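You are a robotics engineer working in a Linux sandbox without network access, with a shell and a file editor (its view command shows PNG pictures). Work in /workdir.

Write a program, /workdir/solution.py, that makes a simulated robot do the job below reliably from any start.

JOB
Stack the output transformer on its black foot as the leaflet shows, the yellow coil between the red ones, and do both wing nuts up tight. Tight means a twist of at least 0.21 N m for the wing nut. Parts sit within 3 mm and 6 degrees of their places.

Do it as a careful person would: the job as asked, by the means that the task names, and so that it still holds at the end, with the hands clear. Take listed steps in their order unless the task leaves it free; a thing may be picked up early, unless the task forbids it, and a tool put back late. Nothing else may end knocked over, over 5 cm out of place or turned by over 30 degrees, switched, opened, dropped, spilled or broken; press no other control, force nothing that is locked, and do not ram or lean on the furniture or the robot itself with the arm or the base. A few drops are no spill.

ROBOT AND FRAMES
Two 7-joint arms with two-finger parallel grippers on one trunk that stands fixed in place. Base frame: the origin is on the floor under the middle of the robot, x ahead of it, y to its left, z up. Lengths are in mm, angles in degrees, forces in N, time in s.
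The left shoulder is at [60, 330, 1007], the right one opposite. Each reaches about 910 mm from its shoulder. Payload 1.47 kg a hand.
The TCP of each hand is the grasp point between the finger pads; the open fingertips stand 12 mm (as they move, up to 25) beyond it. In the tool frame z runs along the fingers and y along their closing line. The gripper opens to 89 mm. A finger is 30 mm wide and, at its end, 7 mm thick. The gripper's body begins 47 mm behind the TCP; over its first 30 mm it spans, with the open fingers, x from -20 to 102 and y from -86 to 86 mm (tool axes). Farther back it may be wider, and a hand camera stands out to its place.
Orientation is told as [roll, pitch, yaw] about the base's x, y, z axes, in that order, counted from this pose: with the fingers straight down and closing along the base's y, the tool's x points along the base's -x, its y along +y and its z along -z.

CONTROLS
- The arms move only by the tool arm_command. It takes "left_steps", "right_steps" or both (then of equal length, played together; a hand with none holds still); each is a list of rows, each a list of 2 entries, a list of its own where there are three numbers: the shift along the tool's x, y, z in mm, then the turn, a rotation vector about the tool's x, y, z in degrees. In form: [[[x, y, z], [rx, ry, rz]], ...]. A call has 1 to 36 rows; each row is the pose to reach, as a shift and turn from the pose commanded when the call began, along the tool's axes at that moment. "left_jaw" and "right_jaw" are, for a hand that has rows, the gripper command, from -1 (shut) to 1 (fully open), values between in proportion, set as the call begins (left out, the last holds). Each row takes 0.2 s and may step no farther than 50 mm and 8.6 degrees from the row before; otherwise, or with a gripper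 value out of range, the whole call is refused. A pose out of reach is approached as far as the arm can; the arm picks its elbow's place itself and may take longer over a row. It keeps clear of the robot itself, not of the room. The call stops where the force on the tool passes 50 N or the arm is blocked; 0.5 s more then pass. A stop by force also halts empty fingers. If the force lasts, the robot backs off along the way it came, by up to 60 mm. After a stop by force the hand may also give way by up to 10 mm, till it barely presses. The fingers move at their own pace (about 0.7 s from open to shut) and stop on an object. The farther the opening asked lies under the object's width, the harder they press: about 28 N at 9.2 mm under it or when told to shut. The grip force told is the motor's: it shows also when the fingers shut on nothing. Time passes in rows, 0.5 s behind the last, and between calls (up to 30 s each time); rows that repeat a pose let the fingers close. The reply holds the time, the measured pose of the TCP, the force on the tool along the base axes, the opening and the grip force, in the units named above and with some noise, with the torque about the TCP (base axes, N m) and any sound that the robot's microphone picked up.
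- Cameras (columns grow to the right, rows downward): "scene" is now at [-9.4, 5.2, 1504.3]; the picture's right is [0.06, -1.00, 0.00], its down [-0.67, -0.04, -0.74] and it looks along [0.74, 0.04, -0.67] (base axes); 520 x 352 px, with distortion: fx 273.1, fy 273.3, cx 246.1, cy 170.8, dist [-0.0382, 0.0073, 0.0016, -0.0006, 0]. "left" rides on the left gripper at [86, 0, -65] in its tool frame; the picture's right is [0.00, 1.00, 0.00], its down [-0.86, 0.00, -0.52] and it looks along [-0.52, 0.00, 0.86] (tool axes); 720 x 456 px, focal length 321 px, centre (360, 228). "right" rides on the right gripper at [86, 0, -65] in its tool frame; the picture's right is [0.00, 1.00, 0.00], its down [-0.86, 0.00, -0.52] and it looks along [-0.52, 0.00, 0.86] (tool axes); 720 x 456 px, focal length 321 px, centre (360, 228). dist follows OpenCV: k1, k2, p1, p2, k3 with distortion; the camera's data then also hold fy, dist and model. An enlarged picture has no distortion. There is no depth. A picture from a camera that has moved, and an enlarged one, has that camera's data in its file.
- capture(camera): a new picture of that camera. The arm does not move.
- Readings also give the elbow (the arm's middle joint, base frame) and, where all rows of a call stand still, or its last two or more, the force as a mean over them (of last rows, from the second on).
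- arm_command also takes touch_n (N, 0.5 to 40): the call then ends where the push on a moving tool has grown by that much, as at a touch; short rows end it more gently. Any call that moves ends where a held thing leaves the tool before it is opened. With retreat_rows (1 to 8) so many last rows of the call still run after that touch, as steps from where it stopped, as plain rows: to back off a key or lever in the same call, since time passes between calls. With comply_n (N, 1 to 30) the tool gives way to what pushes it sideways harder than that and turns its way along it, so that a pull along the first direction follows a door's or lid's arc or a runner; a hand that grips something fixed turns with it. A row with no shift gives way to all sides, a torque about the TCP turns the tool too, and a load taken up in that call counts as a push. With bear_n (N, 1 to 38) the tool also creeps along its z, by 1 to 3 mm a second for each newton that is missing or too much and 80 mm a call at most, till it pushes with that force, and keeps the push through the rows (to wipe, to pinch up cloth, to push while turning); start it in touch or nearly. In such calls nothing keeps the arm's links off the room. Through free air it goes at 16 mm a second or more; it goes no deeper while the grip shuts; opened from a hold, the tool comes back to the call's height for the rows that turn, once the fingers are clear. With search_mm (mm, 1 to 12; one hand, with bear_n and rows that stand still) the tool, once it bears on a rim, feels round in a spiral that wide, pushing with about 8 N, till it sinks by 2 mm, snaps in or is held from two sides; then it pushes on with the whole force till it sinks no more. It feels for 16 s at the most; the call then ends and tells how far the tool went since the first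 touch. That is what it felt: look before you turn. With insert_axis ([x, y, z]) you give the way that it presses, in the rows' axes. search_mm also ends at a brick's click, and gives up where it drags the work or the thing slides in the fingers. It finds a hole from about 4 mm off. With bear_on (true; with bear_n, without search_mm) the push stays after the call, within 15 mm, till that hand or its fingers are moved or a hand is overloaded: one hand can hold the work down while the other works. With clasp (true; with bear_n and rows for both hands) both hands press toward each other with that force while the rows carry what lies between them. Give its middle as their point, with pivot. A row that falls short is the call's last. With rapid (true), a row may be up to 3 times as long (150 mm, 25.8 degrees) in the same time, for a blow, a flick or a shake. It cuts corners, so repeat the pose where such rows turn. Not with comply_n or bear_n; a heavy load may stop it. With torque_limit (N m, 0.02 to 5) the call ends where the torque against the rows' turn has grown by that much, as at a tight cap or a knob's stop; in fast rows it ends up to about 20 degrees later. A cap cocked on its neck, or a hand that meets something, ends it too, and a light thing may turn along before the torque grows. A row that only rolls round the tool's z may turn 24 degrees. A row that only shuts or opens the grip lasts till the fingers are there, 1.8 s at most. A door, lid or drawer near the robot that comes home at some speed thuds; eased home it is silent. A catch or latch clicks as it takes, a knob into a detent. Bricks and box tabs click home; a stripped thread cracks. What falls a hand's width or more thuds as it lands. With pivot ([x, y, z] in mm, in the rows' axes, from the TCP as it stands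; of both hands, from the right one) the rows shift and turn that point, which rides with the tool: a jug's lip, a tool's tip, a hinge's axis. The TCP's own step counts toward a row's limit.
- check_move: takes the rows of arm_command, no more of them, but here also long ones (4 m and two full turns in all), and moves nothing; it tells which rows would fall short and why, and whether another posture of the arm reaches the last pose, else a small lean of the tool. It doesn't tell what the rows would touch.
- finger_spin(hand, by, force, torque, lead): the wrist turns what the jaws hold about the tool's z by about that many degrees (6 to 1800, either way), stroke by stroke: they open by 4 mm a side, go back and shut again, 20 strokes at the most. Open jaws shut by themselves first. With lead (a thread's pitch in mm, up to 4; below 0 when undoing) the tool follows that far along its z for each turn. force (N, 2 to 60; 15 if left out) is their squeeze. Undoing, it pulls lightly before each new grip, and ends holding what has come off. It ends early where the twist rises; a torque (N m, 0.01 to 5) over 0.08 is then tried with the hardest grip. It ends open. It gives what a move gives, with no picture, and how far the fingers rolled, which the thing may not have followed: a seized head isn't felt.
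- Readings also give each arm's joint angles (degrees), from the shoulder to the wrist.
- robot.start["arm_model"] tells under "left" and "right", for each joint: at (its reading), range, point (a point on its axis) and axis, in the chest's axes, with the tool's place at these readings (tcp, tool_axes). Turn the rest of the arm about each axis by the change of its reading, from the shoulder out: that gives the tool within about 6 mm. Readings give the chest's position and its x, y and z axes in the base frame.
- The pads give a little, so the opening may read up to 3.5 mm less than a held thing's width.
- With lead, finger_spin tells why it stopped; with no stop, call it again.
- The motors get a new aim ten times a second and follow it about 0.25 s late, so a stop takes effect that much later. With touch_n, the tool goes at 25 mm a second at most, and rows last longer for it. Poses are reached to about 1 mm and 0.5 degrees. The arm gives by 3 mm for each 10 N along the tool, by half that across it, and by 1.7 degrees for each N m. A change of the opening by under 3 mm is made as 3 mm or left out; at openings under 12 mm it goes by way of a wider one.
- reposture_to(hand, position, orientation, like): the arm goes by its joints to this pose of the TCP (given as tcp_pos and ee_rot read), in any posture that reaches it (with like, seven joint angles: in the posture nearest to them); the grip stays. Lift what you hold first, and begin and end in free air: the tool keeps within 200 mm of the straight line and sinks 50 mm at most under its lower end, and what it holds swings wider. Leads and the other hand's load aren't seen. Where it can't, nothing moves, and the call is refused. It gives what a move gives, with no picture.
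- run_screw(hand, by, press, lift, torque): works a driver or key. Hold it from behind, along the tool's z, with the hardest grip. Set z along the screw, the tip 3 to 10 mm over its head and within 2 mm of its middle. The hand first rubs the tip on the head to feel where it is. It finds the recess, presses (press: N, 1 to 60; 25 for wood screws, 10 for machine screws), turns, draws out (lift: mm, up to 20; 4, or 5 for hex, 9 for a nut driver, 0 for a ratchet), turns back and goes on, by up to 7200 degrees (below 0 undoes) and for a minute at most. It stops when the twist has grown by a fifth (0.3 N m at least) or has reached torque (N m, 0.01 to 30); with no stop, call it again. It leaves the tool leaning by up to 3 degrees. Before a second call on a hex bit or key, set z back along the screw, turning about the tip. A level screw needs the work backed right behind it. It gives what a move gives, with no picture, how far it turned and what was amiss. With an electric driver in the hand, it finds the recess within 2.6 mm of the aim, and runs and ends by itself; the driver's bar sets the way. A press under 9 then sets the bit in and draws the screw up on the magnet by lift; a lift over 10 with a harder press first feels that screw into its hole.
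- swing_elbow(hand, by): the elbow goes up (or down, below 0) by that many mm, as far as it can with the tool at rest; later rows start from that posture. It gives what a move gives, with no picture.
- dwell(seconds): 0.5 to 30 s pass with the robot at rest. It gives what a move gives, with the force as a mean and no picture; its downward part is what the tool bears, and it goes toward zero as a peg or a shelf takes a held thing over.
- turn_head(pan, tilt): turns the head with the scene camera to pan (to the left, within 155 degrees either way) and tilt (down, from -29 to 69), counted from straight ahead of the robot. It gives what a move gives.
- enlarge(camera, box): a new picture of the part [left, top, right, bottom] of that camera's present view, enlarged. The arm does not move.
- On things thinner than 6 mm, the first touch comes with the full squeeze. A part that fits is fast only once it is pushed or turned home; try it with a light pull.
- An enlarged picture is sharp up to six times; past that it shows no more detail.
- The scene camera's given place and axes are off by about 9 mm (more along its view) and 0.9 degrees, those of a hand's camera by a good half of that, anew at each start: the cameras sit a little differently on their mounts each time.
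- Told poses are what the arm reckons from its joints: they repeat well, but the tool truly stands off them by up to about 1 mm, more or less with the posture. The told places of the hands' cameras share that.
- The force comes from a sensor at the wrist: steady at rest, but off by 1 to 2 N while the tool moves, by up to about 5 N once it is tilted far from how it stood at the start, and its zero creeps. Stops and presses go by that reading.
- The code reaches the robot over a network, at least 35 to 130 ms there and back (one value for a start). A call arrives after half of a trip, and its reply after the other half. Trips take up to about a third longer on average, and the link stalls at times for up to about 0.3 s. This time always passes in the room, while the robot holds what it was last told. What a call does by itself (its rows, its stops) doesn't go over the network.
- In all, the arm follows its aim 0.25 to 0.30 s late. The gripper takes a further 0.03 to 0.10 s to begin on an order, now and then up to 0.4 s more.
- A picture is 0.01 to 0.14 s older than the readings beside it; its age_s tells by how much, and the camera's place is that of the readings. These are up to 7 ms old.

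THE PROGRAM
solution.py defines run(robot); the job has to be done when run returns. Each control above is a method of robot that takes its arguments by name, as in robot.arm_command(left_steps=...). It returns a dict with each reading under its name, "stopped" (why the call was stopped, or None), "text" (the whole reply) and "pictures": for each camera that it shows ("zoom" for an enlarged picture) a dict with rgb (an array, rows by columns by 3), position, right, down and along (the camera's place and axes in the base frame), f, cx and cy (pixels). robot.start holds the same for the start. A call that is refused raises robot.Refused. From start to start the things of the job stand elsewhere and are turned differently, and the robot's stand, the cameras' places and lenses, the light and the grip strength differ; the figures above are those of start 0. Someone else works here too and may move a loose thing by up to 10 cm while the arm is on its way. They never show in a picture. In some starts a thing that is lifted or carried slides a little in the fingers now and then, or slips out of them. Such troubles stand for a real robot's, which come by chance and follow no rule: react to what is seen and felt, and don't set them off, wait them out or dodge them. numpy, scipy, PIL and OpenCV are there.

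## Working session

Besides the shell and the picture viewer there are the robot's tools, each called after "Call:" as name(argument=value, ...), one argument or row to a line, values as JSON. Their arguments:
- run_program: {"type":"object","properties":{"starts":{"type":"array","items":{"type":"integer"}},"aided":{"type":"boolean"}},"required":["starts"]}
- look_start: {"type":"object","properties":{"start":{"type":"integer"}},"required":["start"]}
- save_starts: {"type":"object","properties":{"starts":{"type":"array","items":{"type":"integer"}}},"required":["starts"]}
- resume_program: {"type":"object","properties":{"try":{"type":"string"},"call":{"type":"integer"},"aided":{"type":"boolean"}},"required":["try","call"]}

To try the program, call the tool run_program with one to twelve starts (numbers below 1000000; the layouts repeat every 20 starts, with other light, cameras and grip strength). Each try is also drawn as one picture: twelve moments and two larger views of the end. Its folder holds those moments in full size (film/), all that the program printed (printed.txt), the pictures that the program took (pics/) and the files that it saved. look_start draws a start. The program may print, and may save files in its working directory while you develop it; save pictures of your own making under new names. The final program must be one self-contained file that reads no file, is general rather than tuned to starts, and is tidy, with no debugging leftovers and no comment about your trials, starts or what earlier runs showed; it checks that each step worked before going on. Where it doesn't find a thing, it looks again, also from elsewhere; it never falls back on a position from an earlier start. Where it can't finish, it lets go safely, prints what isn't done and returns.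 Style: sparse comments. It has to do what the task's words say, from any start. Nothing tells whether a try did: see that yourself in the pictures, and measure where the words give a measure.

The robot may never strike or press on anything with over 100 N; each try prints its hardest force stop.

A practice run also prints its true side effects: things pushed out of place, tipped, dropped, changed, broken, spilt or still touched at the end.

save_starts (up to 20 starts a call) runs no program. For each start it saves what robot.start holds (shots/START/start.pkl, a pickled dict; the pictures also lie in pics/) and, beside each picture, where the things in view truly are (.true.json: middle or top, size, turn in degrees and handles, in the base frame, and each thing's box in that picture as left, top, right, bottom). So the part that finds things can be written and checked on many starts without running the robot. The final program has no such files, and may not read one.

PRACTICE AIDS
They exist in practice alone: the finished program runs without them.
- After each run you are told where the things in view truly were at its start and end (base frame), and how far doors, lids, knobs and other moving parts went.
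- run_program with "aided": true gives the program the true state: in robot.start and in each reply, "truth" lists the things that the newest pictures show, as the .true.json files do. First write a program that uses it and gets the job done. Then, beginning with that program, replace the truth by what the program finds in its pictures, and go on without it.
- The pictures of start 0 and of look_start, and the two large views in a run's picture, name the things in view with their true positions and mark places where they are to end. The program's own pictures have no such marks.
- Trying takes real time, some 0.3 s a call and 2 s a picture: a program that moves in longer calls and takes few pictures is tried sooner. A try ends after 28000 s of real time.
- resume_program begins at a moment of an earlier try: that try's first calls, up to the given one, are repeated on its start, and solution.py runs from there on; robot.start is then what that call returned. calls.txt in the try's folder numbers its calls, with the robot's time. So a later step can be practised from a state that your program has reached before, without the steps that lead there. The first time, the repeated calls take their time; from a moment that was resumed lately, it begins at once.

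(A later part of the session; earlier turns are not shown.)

```bash
cd /workdir && ls && wc -l src/*.py && cat src/1_geo.py src/2_parts.py src/3_see.py
```

```text
ba.pkl
ba.py
base.py
dev.py
dump.py
e1.py
kin.py
lens.pkl
lib.py
log.txt
mk.sh
models.py
mont.py
mounts.pkl
ov.pkl
ov.py
pics
rect.py
runs
shots
sm.py
solution.py
src
st.py
start0
t.py
t2.py
vis.py
  149 src/1_geo.py
  154 src/2_parts.py
  273 src/3_see.py
  174 src/4_hand.py
  442 src/5_job.py
 1192 total
"""Stacks the output transformer on its foot and does both wing nuts up."""
from copy import copy
from itertools import product

import cv2
import numpy as np
from numpy.linalg import inv, norm
from scipy.spatial.transform import Rotation

UP = np.array([0.0, 0.0, 1.0])


class Trouble(Exception):
    """A step did not work out."""


# ---------------------------------------------------------------- poses

def turn(v):
    return Rotation.from_rotvec(v, degrees=True).as_matrix()


def turn_of(T):
    return Rotation.from_matrix(T[:3, :3]).as_rotvec(degrees=True)


def pose(p=(0, 0, 0), R=np.eye(3)):
    T = np.eye(4)
    T[:3, :3], T[:3, 3] = R, p
    return T


def step(x=0.0, y=0.0, z=0.0, rx=0.0, ry=0.0, rz=0.0):
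    return pose((x, y, z), turn([rx, ry, rz]))


def step_of(T):
    return np.r_[T[:3, 3], turn_of(T)]


def framed(p, axes):
    return pose(p, Rotation.from_matrix(np.transpose(axes)).as_matrix())


def apply(T, P):
    return np.asarray(P) @ T[:3, :3].T + T[:3, 3]


def unit(v):
    return v / norm(v, axis=-1, keepdims=True)


def yaw_of(T):
    return np.degrees(np.arctan2(-T[0, 1], T[1, 1]))


def tilt_of(T):
    return np.degrees(np.arccos(np.clip(T[2, 2], -1, 1)))


def level(T):
    return step(*T[:3, 3], rz=yaw_of(T))


def wrap(angle, period=360):
    return (angle + period / 2) % period - period / 2


def spread(span, pitch):
    n = int(round(span / pitch))
    return np.arange(-n, n + 1) * pitch


def lattice(x=0, y=0, z=0, rx=0, ry=0, rz=0):
    d = np.stack(np.meshgrid(x, y, z, rx, ry, rz, indexing='ij'), -1).reshape(-1, 6)
    T = np.tile(np.eye(4), (len(d), 1, 1))
    T[:, :3, 3], T[:, :3, :3] = d[:, :3], turn(d[:, 3:])
    return T


# ---------------------------------------------------------------- shapes

class Shape:
    """Points along a thing's edges, and the boxes and rods that it fills."""

    def __init__(self):
        self.marks = np.zeros((0, 7))
        self.boxes, self.rods = [], []

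    def line(self, a, b, n, radius=0.0):
        a, b = np.array(a, float), np.array(b, float)
        rows = [np.r_[a + t * (b - a), unit(b - a), radius] for t in (np.arange(n) + 0.5) / n]
        self.marks = np.vstack([self.marks, rows])

    def ring(self, x, y, z, r, n):
        a = (np.arange(n) + 0.5) * 2 * np.pi / n
        rows = [[x + r * c, y + r * s, z, -s, c, 0, 0] for c, s in zip(np.cos(a), np.sin(a))]
        self.marks = np.vstack([self.marks, rows])

    def rect(self, x, a, b, z, na, nb, cut=1.0):
        for k in (-1, 1):
            self.line((x - a + cut, k * b, z), (x + a - cut, k * b, z), na)
            self.line((x + k * a, cut - b, z), (x + k * a, b - cut, z), nb)

    def posts(self, x, a, b, z0, z1, n):
        for i in (-1, 1):
            for k in (-1, 1):
                self.line((x + i * a, k * b, z0), (x + i * a, k * b, z1), n)

    def flanks(self, x, r, z0, z1, n):
        for k in (-1, 1):
            self.line((x, 0, z0), (x, 0, z1), n, k * r)

    def box(self, a, b):
        self.boxes.append((np.minimum(a, b), np.maximum(a, b)))

    def rod(self, x, y, r, z0, z1):
        self.rods.append((x, y, r, z0, z1))


class Body:
    """A shape at a pose."""

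    def __init__(self, shape, T):
        self.shape, self.T = shape, T

    def outline(self, eye):
        """Edge points and their directions in the body's frame, as seen from eye."""
        P, D, radius = np.split(self.shape.marks, (3, 6), axis=1)
        return P + radius * unit(np.cross(D, P - apply(inv(self.T), eye)) + 1e-9), D

    def hides(self, eye, P, grow):
        o = apply(inv(self.T), eye)
        d = apply(inv(self.T), P) - o
        d[abs(d) < 1e-9] = 1e-9
        out = np.zeros(len(P), bool)
        for lo, hi in self.shape.boxes:
            a, b = (lo - grow - o) / d, (hi + grow - o) / d
            out |= np.maximum(np.minimum(a, b).max(1), 0) < np.minimum(np.maximum(a, b).min(1), 1)
        for x, y, r, z0, z1 in self.shape.rods:
            e, dd = o[:2] - (x, y), (d[:, :2] ** 2).sum(1)
            mid = -d[:, :2] @ e / dd
            half = np.sqrt(np.maximum(mid ** 2 - (e @ e - (r + grow) ** 2) / dd, 0))
            a, b = (z0 - grow - o[2]) / d[:, 2], (z1 + grow - o[2]) / d[:, 2]
            enter = np.maximum(np.maximum(mid - half, np.minimum(a, b)), 0)
            out |= enter < np.minimum(np.minimum(mid + half, np.maximum(a, b)), 1)
        return out


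# ---------------------------------------------------------------- the parts
# Frames: origin at the bottom's middle, x along the foot's length, z up. Sizes in mm.

STUD_X, STUD_TOP, POCKET_Z = 54.0, 103.0, 4.0
BOARD_HALF = (400.0, 140.0)


def foot_shape():
    s = Shape()
    s.rect(0, 42.0, 16.1, 10.7, 16, 6, 2)
    s.rect(0, 40.65, 14.75, 10.7, 8, 3, 3)
    for k in (-1, 1):
        s.line((-34, k * 39.85, 3.55), (34, k * 39.85, 3.55), 12)
        s.line((-34, k * 39.85, 0), (34, k * 39.85, 0), 12)
        s.line((-40, k * 16.1, 3.55), (40, k * 16.1, 3.55), 8)
        s.flanks(k * STUD_X, 2.96, 10, STUD_TOP - 20, 20)
        s.ring(k * STUD_X, 0, STUD_TOP + 0.1, 1.98, 12)
        s.rod(k * STUD_X, 0, 2.96, 0, STUD_TOP - 1)
        s.rod(k * STUD_X, 0, 5.5, 0, 7.5)
    s.box((-75, -40, 0), (75, 40, 3.55))
    s.box((-42, -16.1, 0), (42, 16.1, POCKET_Z))
    for k in (-1, 1):
        s.box((-42, k * 14.8, 0), (42, k * 16.1, 10.7))
        s.box((k * 40.7, -16.1, 0), (k * 42, 16.1, 10.7))
    return s


def core_shape():
    s = Shape()
    for x, a, n in ((0, 12.56, 8), (31.75, 6.2, 4), (-31.75, 6.2, 4)):
        s.rect(x, a, 12.41, 50.8, n, 8)
        s.posts(x, a, 12.41, 14.6, 48.8, 6)
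        s.box((x - a, -12.41, 0), (x + a, 12.41, 50.8))
    for i in (-1, 1):
        for k in (-1, 1):
            s.line((i * 13.6, k * 12.41, 12.62), (i * 24.5, k * 12.41, 12.62), 3)
    s.rect(0, 37.94, 12.41, 0, 4, 4)
    s.box((-37.94, -12.41, 0), (37.94, 12.41, 12.62))
    return s


def coil_shape():
    s = Shape()
    s.rect(0, 24.72, 27.02, 12.09, 12, 12, 5.5)
    s.rect(0, 13.23, 13.05, 12.09, 10, 10)
    s.rect(0, 24.72, 27.02, 0, 5, 5, 6)
    s.box((-24.72, -27.02, 0), (24.72, 27.02, 12.09))
    return s


def bar_shape():
    s = Shape()
    s.rect(0, 37.91, 12.32, 12.58, 20, 10)
    s.rect(0, 37.91, 12.32, 0.12, 8, 5)
    s.posts(0, 37.91, 12.32, 1, 11.5, 3)
    s.box((-37.91, -12.32, 0.12), (37.91, 12.32, 12.58))
    return s


def channel_shape():
    s = Shape()
    s.rect(0, 66.76, 16.42, 11.86, 28, 10)
    for k in (-1, 1):
        s.ring(k * STUD_X, 0, 11.86, 3.73, 16)
        s.line((-64.7, k * 16.42, 0), (64.7, k * 16.42, 0), 10)
    s.box((-66.76, -16.42, 0), (66.76, 16.42, 11.86))
    return s


def strip_shape():
    s = Shape()
    s.rect(0, 66.92, 16.88, 3.6, 28, 10)
    s.rect(0, 66.92, 16.88, 0, 10, 5)
    for k in (-1, 1):
        s.ring(k * STUD_X, 0, 3.6, 3.68, 16)
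        for x in (-18, 0, 18):
            s.ring(x, k * 9, 10.39, 2.19, 6)
            s.rod(x, k * 9, 2.19, 3.6, 10.39)
    s.box((-66.92, -16.88, 0), (66.92, 16.88, 3.6))
    return s


def sleeve_shape(outer=8.03, inner=3.5, height=13.94):
    s = Shape()
    s.ring(0, 0, height, outer, 32)
    s.ring(0, 0, height, inner, 20)
    s.ring(0, 0, 0, outer, 24)
    s.flanks(0, outer, 1, height - 1, 5)
    s.rod(0, 0, outer, 0, height)
    return s


def nut_shape():
    s = sleeve_shape(6.8, 3.3, 8.95)
    wing = [(7.15, 2.48), (11.85, 3.87), (16.42, 10.88), (15.48, 16.84), (11, 17.33), (8.02, 12.77)]
    for e in (-1, 1):
        for y in (-1.25, 1.25):
            for (x0, z0), (x1, z1), n in zip(wing, wing[1:], (2, 3, 3, 2, 4)):
                s.line((e * x0, y, z0), (e * x1, y, z1), n)
        for x0, x1, z0, z1 in ((6, 10, 3.5, 11), (9, 12.5, 4.8, 14), (12, 15.7, 10, 16.3)):
            s.box((e * x0, -1.25, z0), (e * x1, 1.25, z1))
    return s


def tip_z(width):
    """How far the fingertips stand beyond the TCP."""
    return np.sqrt(55 ** 2 - (width / 2 - 8.9) ** 2) - 30.04


def finger_bulk(width):
    s, tip = Shape(), tip_z(width)
    for k in (-1, 1):
        for x, thick, back, front in ((15.5, 7.5, 45, 0), (9, 14, 45, 7), (16, 26, 90, 38)):
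            s.box((-x, k * (width / 2 + 0.7), tip - back), (x, k * (width / 2 + thick), tip - front))
    return s


def finger_edges():
    """Outline of the fully open fingers, in the tool's frame."""
    s = Shape()
    for k in (-1, 1):
        s.line((-14.49, k * 44.35, -14), (-14.57, k * 44.35, 7), 10)
        s.line((-11, k * 44.35, 10.55), (10, k * 44.35, 10.63), 12)
        s.line((15.37, k * 47.3, 10.13), (15.37, k * 50.7, 10.13), 8)
        s.line((16.07, k * 51.21, -3), (16.03, k * 51.21, 7), 10)
    return s


class Kind:
    """half: footprint; tint: mean and spread of its colour against the board's (see tints);
    low: where the fingertips end, over its bottom; stand: how high a rest may hold it."""

    def __init__(self, name, shape, half, height, tint, low=1.3, stand=0.0, hole=0.0, symmetry=180):
        self.name, self.shape, self.half, self.height = name, shape, half, height
        self.tint, self.low, self.stand, self.hole, self.symmetry = tint, low, stand, hole, symmetry
        self.width = 2 * half[1]
        self.small = half[0] < 20


IRON = ((-0.6, -0.19, -0.24), (0.4, 0.07, 0.08))
FOOT = Kind('foot', foot_shape(), (75, 40), 3.55, ((-0.9, -0.17, -0.2), (0.6, 0.07, 0.08)))
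CORE = Kind('core', core_shape(), (38, 12.7), 50.8, IRON, low=16)
RED = Kind('red coil', coil_shape(), (24.7, 27), 12.1, ((-1.2, 0.95, -0.08), (0.7, 0.35, 0.3)), hole=10)
YELLOW = Kind('yellow coil', coil_shape(), (24.7, 27), 12.1, ((0, 0.05, 1.3), (0.5, 0.15, 0.4)), hole=10)
BAR = Kind('bar', bar_shape(), (38, 12.7), 12.7, IRON, low=0.5, stand=8)
CHANNEL = Kind('channel', channel_shape(), (66.8, 16.5), 11.9, ((0.2, -0.21, -0.22), (0.4, 0.07, 0.08)),
               low=0.5, stand=5)
COLLAR = Kind('collar', sleeve_shape(), (8, 8), 13.94, ((0.42, -0.15, -0.17), (0.25, 0.07, 0.08)),
              low=2, symmetry=30)
STRIP = Kind('strip', strip_shape(), (66.9, 17), 3.6, ((-0.33, 0.13, -0.05), (0.35, 0.06, 0.08)),
             low=-5, stand=8)
NUT = Kind('wing nut', nut_shape(), (13, 6.8), 8.95, ((0, 0.04, 0.6), (0.8, 0.16, 0.28)), low=1.5)


# ---------------------------------------------------------------- fitting shapes to pictures

FIRM = 0.15
LENS_PRIOR = (np.eye(4), [5, 5, 8, 0.5, 0.5, 0.5])
MOUNT = framed((86, 0, -65), [(0, 1, 0), (-0.856, 0, -0.517), (-0.517, 0, 0.856)])


class View:
    """A picture; lens.T corrects the told place of its camera."""

    def __init__(self, picture, lens, width=None):
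        self.rgb, self.lens = picture['rgb'], lens
        self.f, self.centre = picture['f'], np.array([picture['cx'], picture['cy']])
        self.size = np.array(self.rgb.shape[1::-1])
        self.told = framed(picture['position'], [picture[k] for k in ('right', 'down', 'along')])
        self.tool = self.told @ inv(MOUNT)
        self.fingers = [] if width is None else [Body(finger_bulk(width), self.tool)]
        self.blurred = {}

    @property
    def camera(self):
        return self.told @ self.lens.T

    def project(self, P):
        Q = apply(inv(self.camera), P)
        return self.centre + self.f * Q[..., :2] / np.maximum(Q[..., 2:], 1), Q[..., 2]

    def sample(self, uv, blur):
        blur = min((0.8, 1.6, 3.2, 6.4), key=lambda b: abs(np.log(b / blur)))
        if blur not in self.blurred:
            self.blurred[blur] = np.sqrt(cv2.GaussianBlur(self.rgb.astype('f4'), (0, 0), blur) + 4)
        rows = (uv - 0.5).astype('f4').reshape(-1, uv.shape[-2], 2)
        out = [cv2.remap(self.blurred[blur], rows[i:i + 30000], None, cv2.INTER_LINEAR,
                         borderMode=cv2.BORDER_REPLICATE) for i in range(0, len(rows), 30000)]
        return np.concatenate(out).reshape(*uv.shape[:-1], 3)

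    def hidden(self):
        """The pixels that the fingers may cover."""
        mask = np.zeros(self.rgb.shape[:2], 'u1')
        for body in self.fingers:
            for lo, hi in body.shape.boxes:
                uv = self.project(apply(body.T, list(product(*zip(lo, hi)))))[0]
                cv2.fillConvexPoly(mask, cv2.convexHull(np.clip(uv, -9999, 9999).astype('i4')), 1)
        return mask > 0

    def visible(self, body, others):
        eye = self.camera[:3, 3]
        P, D = body.outline(eye)
        W = apply(body.T, P)
        uv, depth = self.project(W)
        ok = (depth > 15) & (uv > 4).all(1) & (uv < self.size - 4).all(1)
        ok &= norm(np.cross(D @ body.T[:3, :3].T, unit(W - eye)), axis=1) > 0.2
        ok &= ~body.hides(eye, W, -0.2)
        for other in self.fingers + list(others):
            if other is not body:
                ok &= ~other.hides(eye, W, 0.4)
        return P[ok], D[ok]

    def edges(self, body, others, reach):
        """Each visible point, the plane of sight through the edge found near it, and its pixel size."""
        P, D = self.visible(body, others)
        if len(P) == 0:
            return P, D, np.zeros(0), np.zeros(0)
        uv, depth = self.project(apply(body.T, P))
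        t = unit(self.project(apply(body.T, P + 0.1 * D))[0] - uv)
        n, scale = t[:, ::-1] * (1, -1), self.f / depth
        pitch = np.maximum(reach * scale / 10, 0.4)
        across = (np.arange(-12, 13) * pitch[:, None])[:, None, :, None] * n[:, None, None]
        along = (np.linspace(-1, 1, 5) * np.maximum(0.35 * scale, 1.5)[:, None])[:, :, None, None]
        blur = max(np.median(pitch), 0.8)
        profile = self.sample(uv[:, None, None] + across + along * t[:, None, None], blur).mean(1)
        g = norm(profile[:, 2:] - profile[:, :-2], axis=2) / (2 * pitch[:, None]) * max(blur, 1.2)
        peak = (g[:, 1:-1] >= g[:, :-2]) & (g[:, 1:-1] > g[:, 2:])
        worth = np.sqrt(g[:, 1:-1]) * peak * np.exp(-0.5 * (np.arange(-10, 11) / 7) ** 2)
        i, j = np.arange(len(P)), worth.argmax(1) + 1
        a, b, c = g[i, j - 1], g[i, j], g[i, j + 1]
        off = (j - 11 + 0.5 * (a - c) / np.minimum(a - 2 * b + c, -1e-6)) * pitch
        ray = np.c_[(uv + off[:, None] * n - self.centre) / self.f, np.ones(len(P))]
        planes = unit(np.cross(ray, np.c_[t, np.zeros(len(P))]))
        return P, planes, 1 / scale, b * (worth.max(1) > 0)

    def contrast(self, body, others, steps, blur_mm):
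        """Summed edge strength along the outline, for each step away from the body's pose."""
        P, D = self.visible(body, others)
        if len(P) < 6:
            return np.zeros(len(steps))
        keep = slice(None, None, len(P) // 120 + 1)
        T = body.T @ steps
        W, D = (np.einsum('aij,nj->ani', T[:, :3, :3], v[keep]) for v in (P, D))
        uv, depth = self.project(W + T[:, None, :3, 3])
        blur = max(blur_mm * self.f / np.median(depth), 0.8)
        n = unit(self.project(W + T[:, None, :3, 3] + 0.1 * D)[0] - uv + 1e-9)[..., ::-1] * (blur, -blur)
        g = norm(self.sample(uv + n, blur) - self.sample(uv - n, blur), axis=-1)
        return (g / (g + 0.7)).mean(1) * len(P)


def snap(views, body, others, steps, blur_mm):
    body.T = body.T @ steps[sum(v.contrast(body, others, steps, blur_mm) for v in views).argmax()]


def refine(sights, priors, others=(), reaches=(2, 1.2, 0.7, 0.5)):
    """Moves the bodies (or lenses) in priors, {body: (pose, spread)}, till the outlines of the
    (view, body) sights lie on the pictures' edges. Gives the share of points that then do."""
    slot = {body: slice(6 * i, 6 * i + 6) for i, body in enumerate(priors)}
    stiffness = np.concatenate([1 / np.square(sd, dtype=float) for _, sd in priors.values()])
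    for reach in reaches:
        found = [view.edges(body, others, reach) for view, body in sights]
        for _ in range(3):
            H = np.diag(stiffness)
            b = stiffness * np.concatenate([step_of(inv(T) @ k.T) for k, (T, _) in priors.items()])
            hits = 0
            for (view, body), (P, planes, pixel, strength) in zip(sights, found):
                M = inv(view.camera) @ body.T
                Q, own = apply(M, P), planes @ M[:3, :3]
                miss = (Q * planes).sum(1)
                J = np.zeros((len(P), len(b)))
                if body in slot:
                    J[:, slot[body]] = np.c_[own, np.radians(np.cross(P, own))]
                if view.lens in slot:
                    J[:, slot[view.lens]] = -np.c_[planes, np.radians(np.cross(Q, planes))]
                firm = np.clip((strength - 0.05) / FIRM, 0, 1)
                soft = np.maximum(reach / 3, 0.7 * pixel)
                weight = firm / (1 + (miss / soft) ** 2) ** 2 / (0.2 + pixel) ** 2
                H, b = H + J.T @ (J * weight[:, None]), b + J.T @ (weight * miss)
                hits += firm[abs(miss) < np.maximum(0.22, 0.6 * pixel)].sum()
            move = -np.linalg.solve(H, b)
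            for body in priors:
                body.T = body.T @ step(*move[slot[body]])
    return hits / max(sum(len(f[0]) for f in found), 20)


def calibrate(views, fingers):
    """Finds how the camera sits on its mount from close-ups of the open fingers."""
    lens = views[0].lens
    lens.T = np.eye(4)
    shifts = lattice(spread(15, 1.5), spread(15, 1.5), spread(24, 1.5))
    steps = MOUNT @ inv(shifts) @ inv(MOUNT)
    lens.T = shifts[sum(v.contrast(fingers, (), steps, 1.0) for v in views).argmax()]
    prior = {lens: LENS_PRIOR}
    return refine([(v, fingers) for v in views], prior, reaches=(3, 2, 1.2, 0.7, 0.5))


# ---------------------------------------------------------------- finding things

def tints(rgb):
    """Logarithms of green, of red over green and of green over blue."""
    r, g, b = np.moveaxis(np.log(cv2.GaussianBlur(rgb.astype('f4'), (0, 0), 0.6) + 3), -1, 0)
    return np.dstack([g, r - g, g - b])


def against_board(rgb):
    """Tints less those of the tan board, or None if no board shows."""
    t = tints(rgb)
    tan = (t[..., 0] > 4.2) & (abs(t[..., 1] - 0.2) < 0.15) & (abs(t[..., 2] - 0.28) < 0.16)
    tan = cv2.erode((tan & (t[..., 1] + t[..., 2] > 0.26)).astype('u1'), np.ones((5, 5)))
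    count, label, stats, _ = cv2.connectedComponentsWithStats(tan)
    if count < 2 or stats[1:, -1].max() < 300:
        return None
    return t - np.median(t[label == 1 + stats[1:, -1].argmax()], axis=0)


def find_board(picture):
    """The board's rough pose from the head camera; its known size tells its height."""
    t = tints(picture['rgb'])
    K = np.array([[picture['f'], 0, picture['cx']], [0, picture['fy'], picture['cy']], [0, 0, 1]])
    eye, axes = np.array(picture['position']), np.array([picture[k] for k in ('right', 'down', 'along')])
    found = []
    for tan in product((0.12, 0.17, 0.22, 0.27, 0.32), (0.18, 0.23, 0.28, 0.33, 0.38)):
        mask = (t[..., 0] > 3.9) & (abs(t[..., 1:] - tan) < 0.1).all(-1)
        mask = cv2.morphologyEx(mask.astype('u1'), cv2.MORPH_OPEN, np.ones((3, 3)))
        for blob in cv2.findContours(mask, cv2.RETR_EXTERNAL, cv2.CHAIN_APPROX_NONE)[0]:
            if cv2.contourArea(blob) < 800:
                continue
            flat = cv2.undistortPoints(blob + 0.5, K, np.array(picture['dist'], float))[:, 0]
            rays = np.c_[flat, np.ones(len(flat))] @ axes
            ground = (1000 * rays[:, :2] / np.maximum(-rays[:, 2:], 0.05)).astype('f4')
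            middle, (a, b), angle = cv2.minAreaRect(ground)
            scale = 2 * BOARD_HALF[0] / max(a, b)
            place, fill = eye + scale * np.r_[middle, -1000], cv2.contourArea(ground) / (a * b)
            shaped = fill > 0.7 and abs(min(a, b) * scale / (2 * BOARD_HALF[1]) - 1) < 0.15
            if shaped and norm(place[:2]) < 1000 and 500 < place[2] < 1100:
                found.append((fill, *place, (angle + 90 * (b > a)) % 180))
    if not found:
        return None
    _, x, y, z, yaw = np.median(sorted(found)[len(found) // 2:], axis=0)
    return step(x, y, z, rz=yaw)


def fit_board(view, rough):
    """The board's pose from its long edges in a hand's picture."""
    t = against_board(view.rgb)
    if t is None:
        return None
    s = Shape()
    s.rect(0, *BOARD_HALF, 0, 100, 20, 4)
    board, view = Body(s, rough), copy(view)
    warmth = np.clip(1 - abs(t[..., 1] + t[..., 2]) / 0.44, 0, 1) * (t[..., 0] > -0.7)
    view.rgb, view.blurred = np.dstack([200 + 300 * warmth] * 3), {}
    snap([view], board, (), lattice(0, spread(48, 4), spread(60, 4), rz=spread(4, 1)), 3.0)
    snap([view], board, (), lattice(spread(90, 2)), 2.0)
    share = refine([(view, board)], {board: (rough, [50, 50, 50, 0.01, 0.01, 5])}, reaches=(10, 6, 3, 2))
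    return level(board.T) if share > 0.4 else None


def spot(view, kind, board, most=5):
    """Rough poses where the picture shows a kind's colour in the shape of its footprint."""
    t = against_board(view.rgb)
    if t is None:
        return []
    mean, sd = np.array(kind.tint)
    likeness = np.exp(-0.5 * (((t - mean) / sd) ** 2).sum(-1) ** 2 / 4)
    likeness[view.hidden()] = 0
    cell = 1.0 if kind.small else 2.0
    grid = np.meshgrid(spread(BOARD_HALF[0] + 130, cell), spread(BOARD_HALF[1] + 130, cell))
    P = apply(board, np.dstack([*grid, np.full(grid[0].shape, kind.stand + kind.height)]))
    plan = cv2.remap(likeness.astype('f4'), (view.project(P)[0] - 0.5).astype('f4'), None, cv2.INTER_LINEAR)
    a, b = kind.half
    x, y = np.meshgrid(*[spread(np.hypot(a, b) + 10, cell)] * 2)
    yaws = [0] if kind is COLLAR else np.arange(0, 180, 30 if kind.small else 7.5)
    scores = []
    for yaw in np.radians(yaws):
        u, v = abs(x * np.cos(yaw) + y * np.sin(yaw)), abs(y * np.cos(yaw) - x * np.sin(yaw))
        out = np.maximum(u - a, v - b)
        hole = np.maximum(u, v) < kind.hole
        inside, around = (out < -1) & ~hole, (out > 3) & (out < 10) | hole
        scores.append(cv2.filter2D(plan, -1, (inside / inside.sum() - around / around.sum()).astype('f4')))
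    score, which = np.max(scores, 0), np.argmax(scores, 0)
    score[(abs(grid[0]) > BOARD_HALF[0]) | (abs(grid[1]) > BOARD_HALF[1])] *= 0.5
    found = []
    while len(found) < most and score.max() > 0.18:
        i = np.unravel_index(score.argmax(), score.shape)
        found.append((score[i], step(*P[i] - UP * kind.height, rz=yaw_of(board) + yaws[which[i]])))
        score[norm(P - P[i], axis=-1) < max(min(a, b) * 1.5, a, 18)] = 0
    return found


def fit_standing(view, kind, body, others, span, rise):
    """Fits an upright thing that stands within span (sideways) and rise (in height) of its pose."""
    start = body.T = level(body.T)
    ray = inv(body.T)[:3, :3] @ (body.T[:3, 3] - view.camera[:3, 3])
    along_sight = [step(*ray * z / ray[2]) for z in spread(rise, 3)]
    pitch = max(span / 6, 0.7) if kind.small else max(span / 6, 1.2)
    turns = 0 if kind is COLLAR else spread(90, 7.5) if kind is NUT else spread(min(span, 9), 1.5)
    if kind.hole and span > 8:
        turns = np.r_[turns, turns + 90]
    steps = lattice(spread(span, pitch), spread(span, pitch), rz=turns)
    snap([view], body, others, np.concatenate([s @ steps for s in along_sight]), 0.7 * pitch)
    sd = [span, span, max(rise, 0.3 if kind.small else 1), 0.05, 0.05, 0.01 if kind is COLLAR else 10]
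    prior = step(*body.T[:2, 3], start[2, 3], rz=yaw_of(body.T))
    return refine([(view, body)], {body: (prior, sd)}, others, (1.5 * pitch, 1.5, 1, 0.7, 0.5))


def fit_held(view, kind, body, others):
    """Fits a part between the pads, where it may have slid or swung."""
    start = body.T
    span, pitch = (8, 1.0) if kind.small else (12, 1.5)
    swing = spread(21, 3) if kind.small else spread(16, 2)
    pivot = step(z=kind.height / 2)
    steps = pivot @ lattice(spread(span, pitch), 0, spread(span, pitch), ry=swing) @ inv(pivot)
    best, share = start, 0
    for wide in (False, True):
        body.T = start
        if wide:
            snap([view], body, others, steps, 0.7 * pitch)
        sd = [3, 0.3, 3, 0.4, 3, 1] if wide else [0.7, 0.3, 0.3, 0.4, 0.3, 1]
        sd[5] *= 0.01 if kind is COLLAR else 1
        got = refine([(view, body)], {body: (body.T, sd)}, others, (1.5, 1, 0.7, 0.5))
        if got > share + 0.06 * wide:
            best, share = body.T, got
    body.T = best
    return share
```

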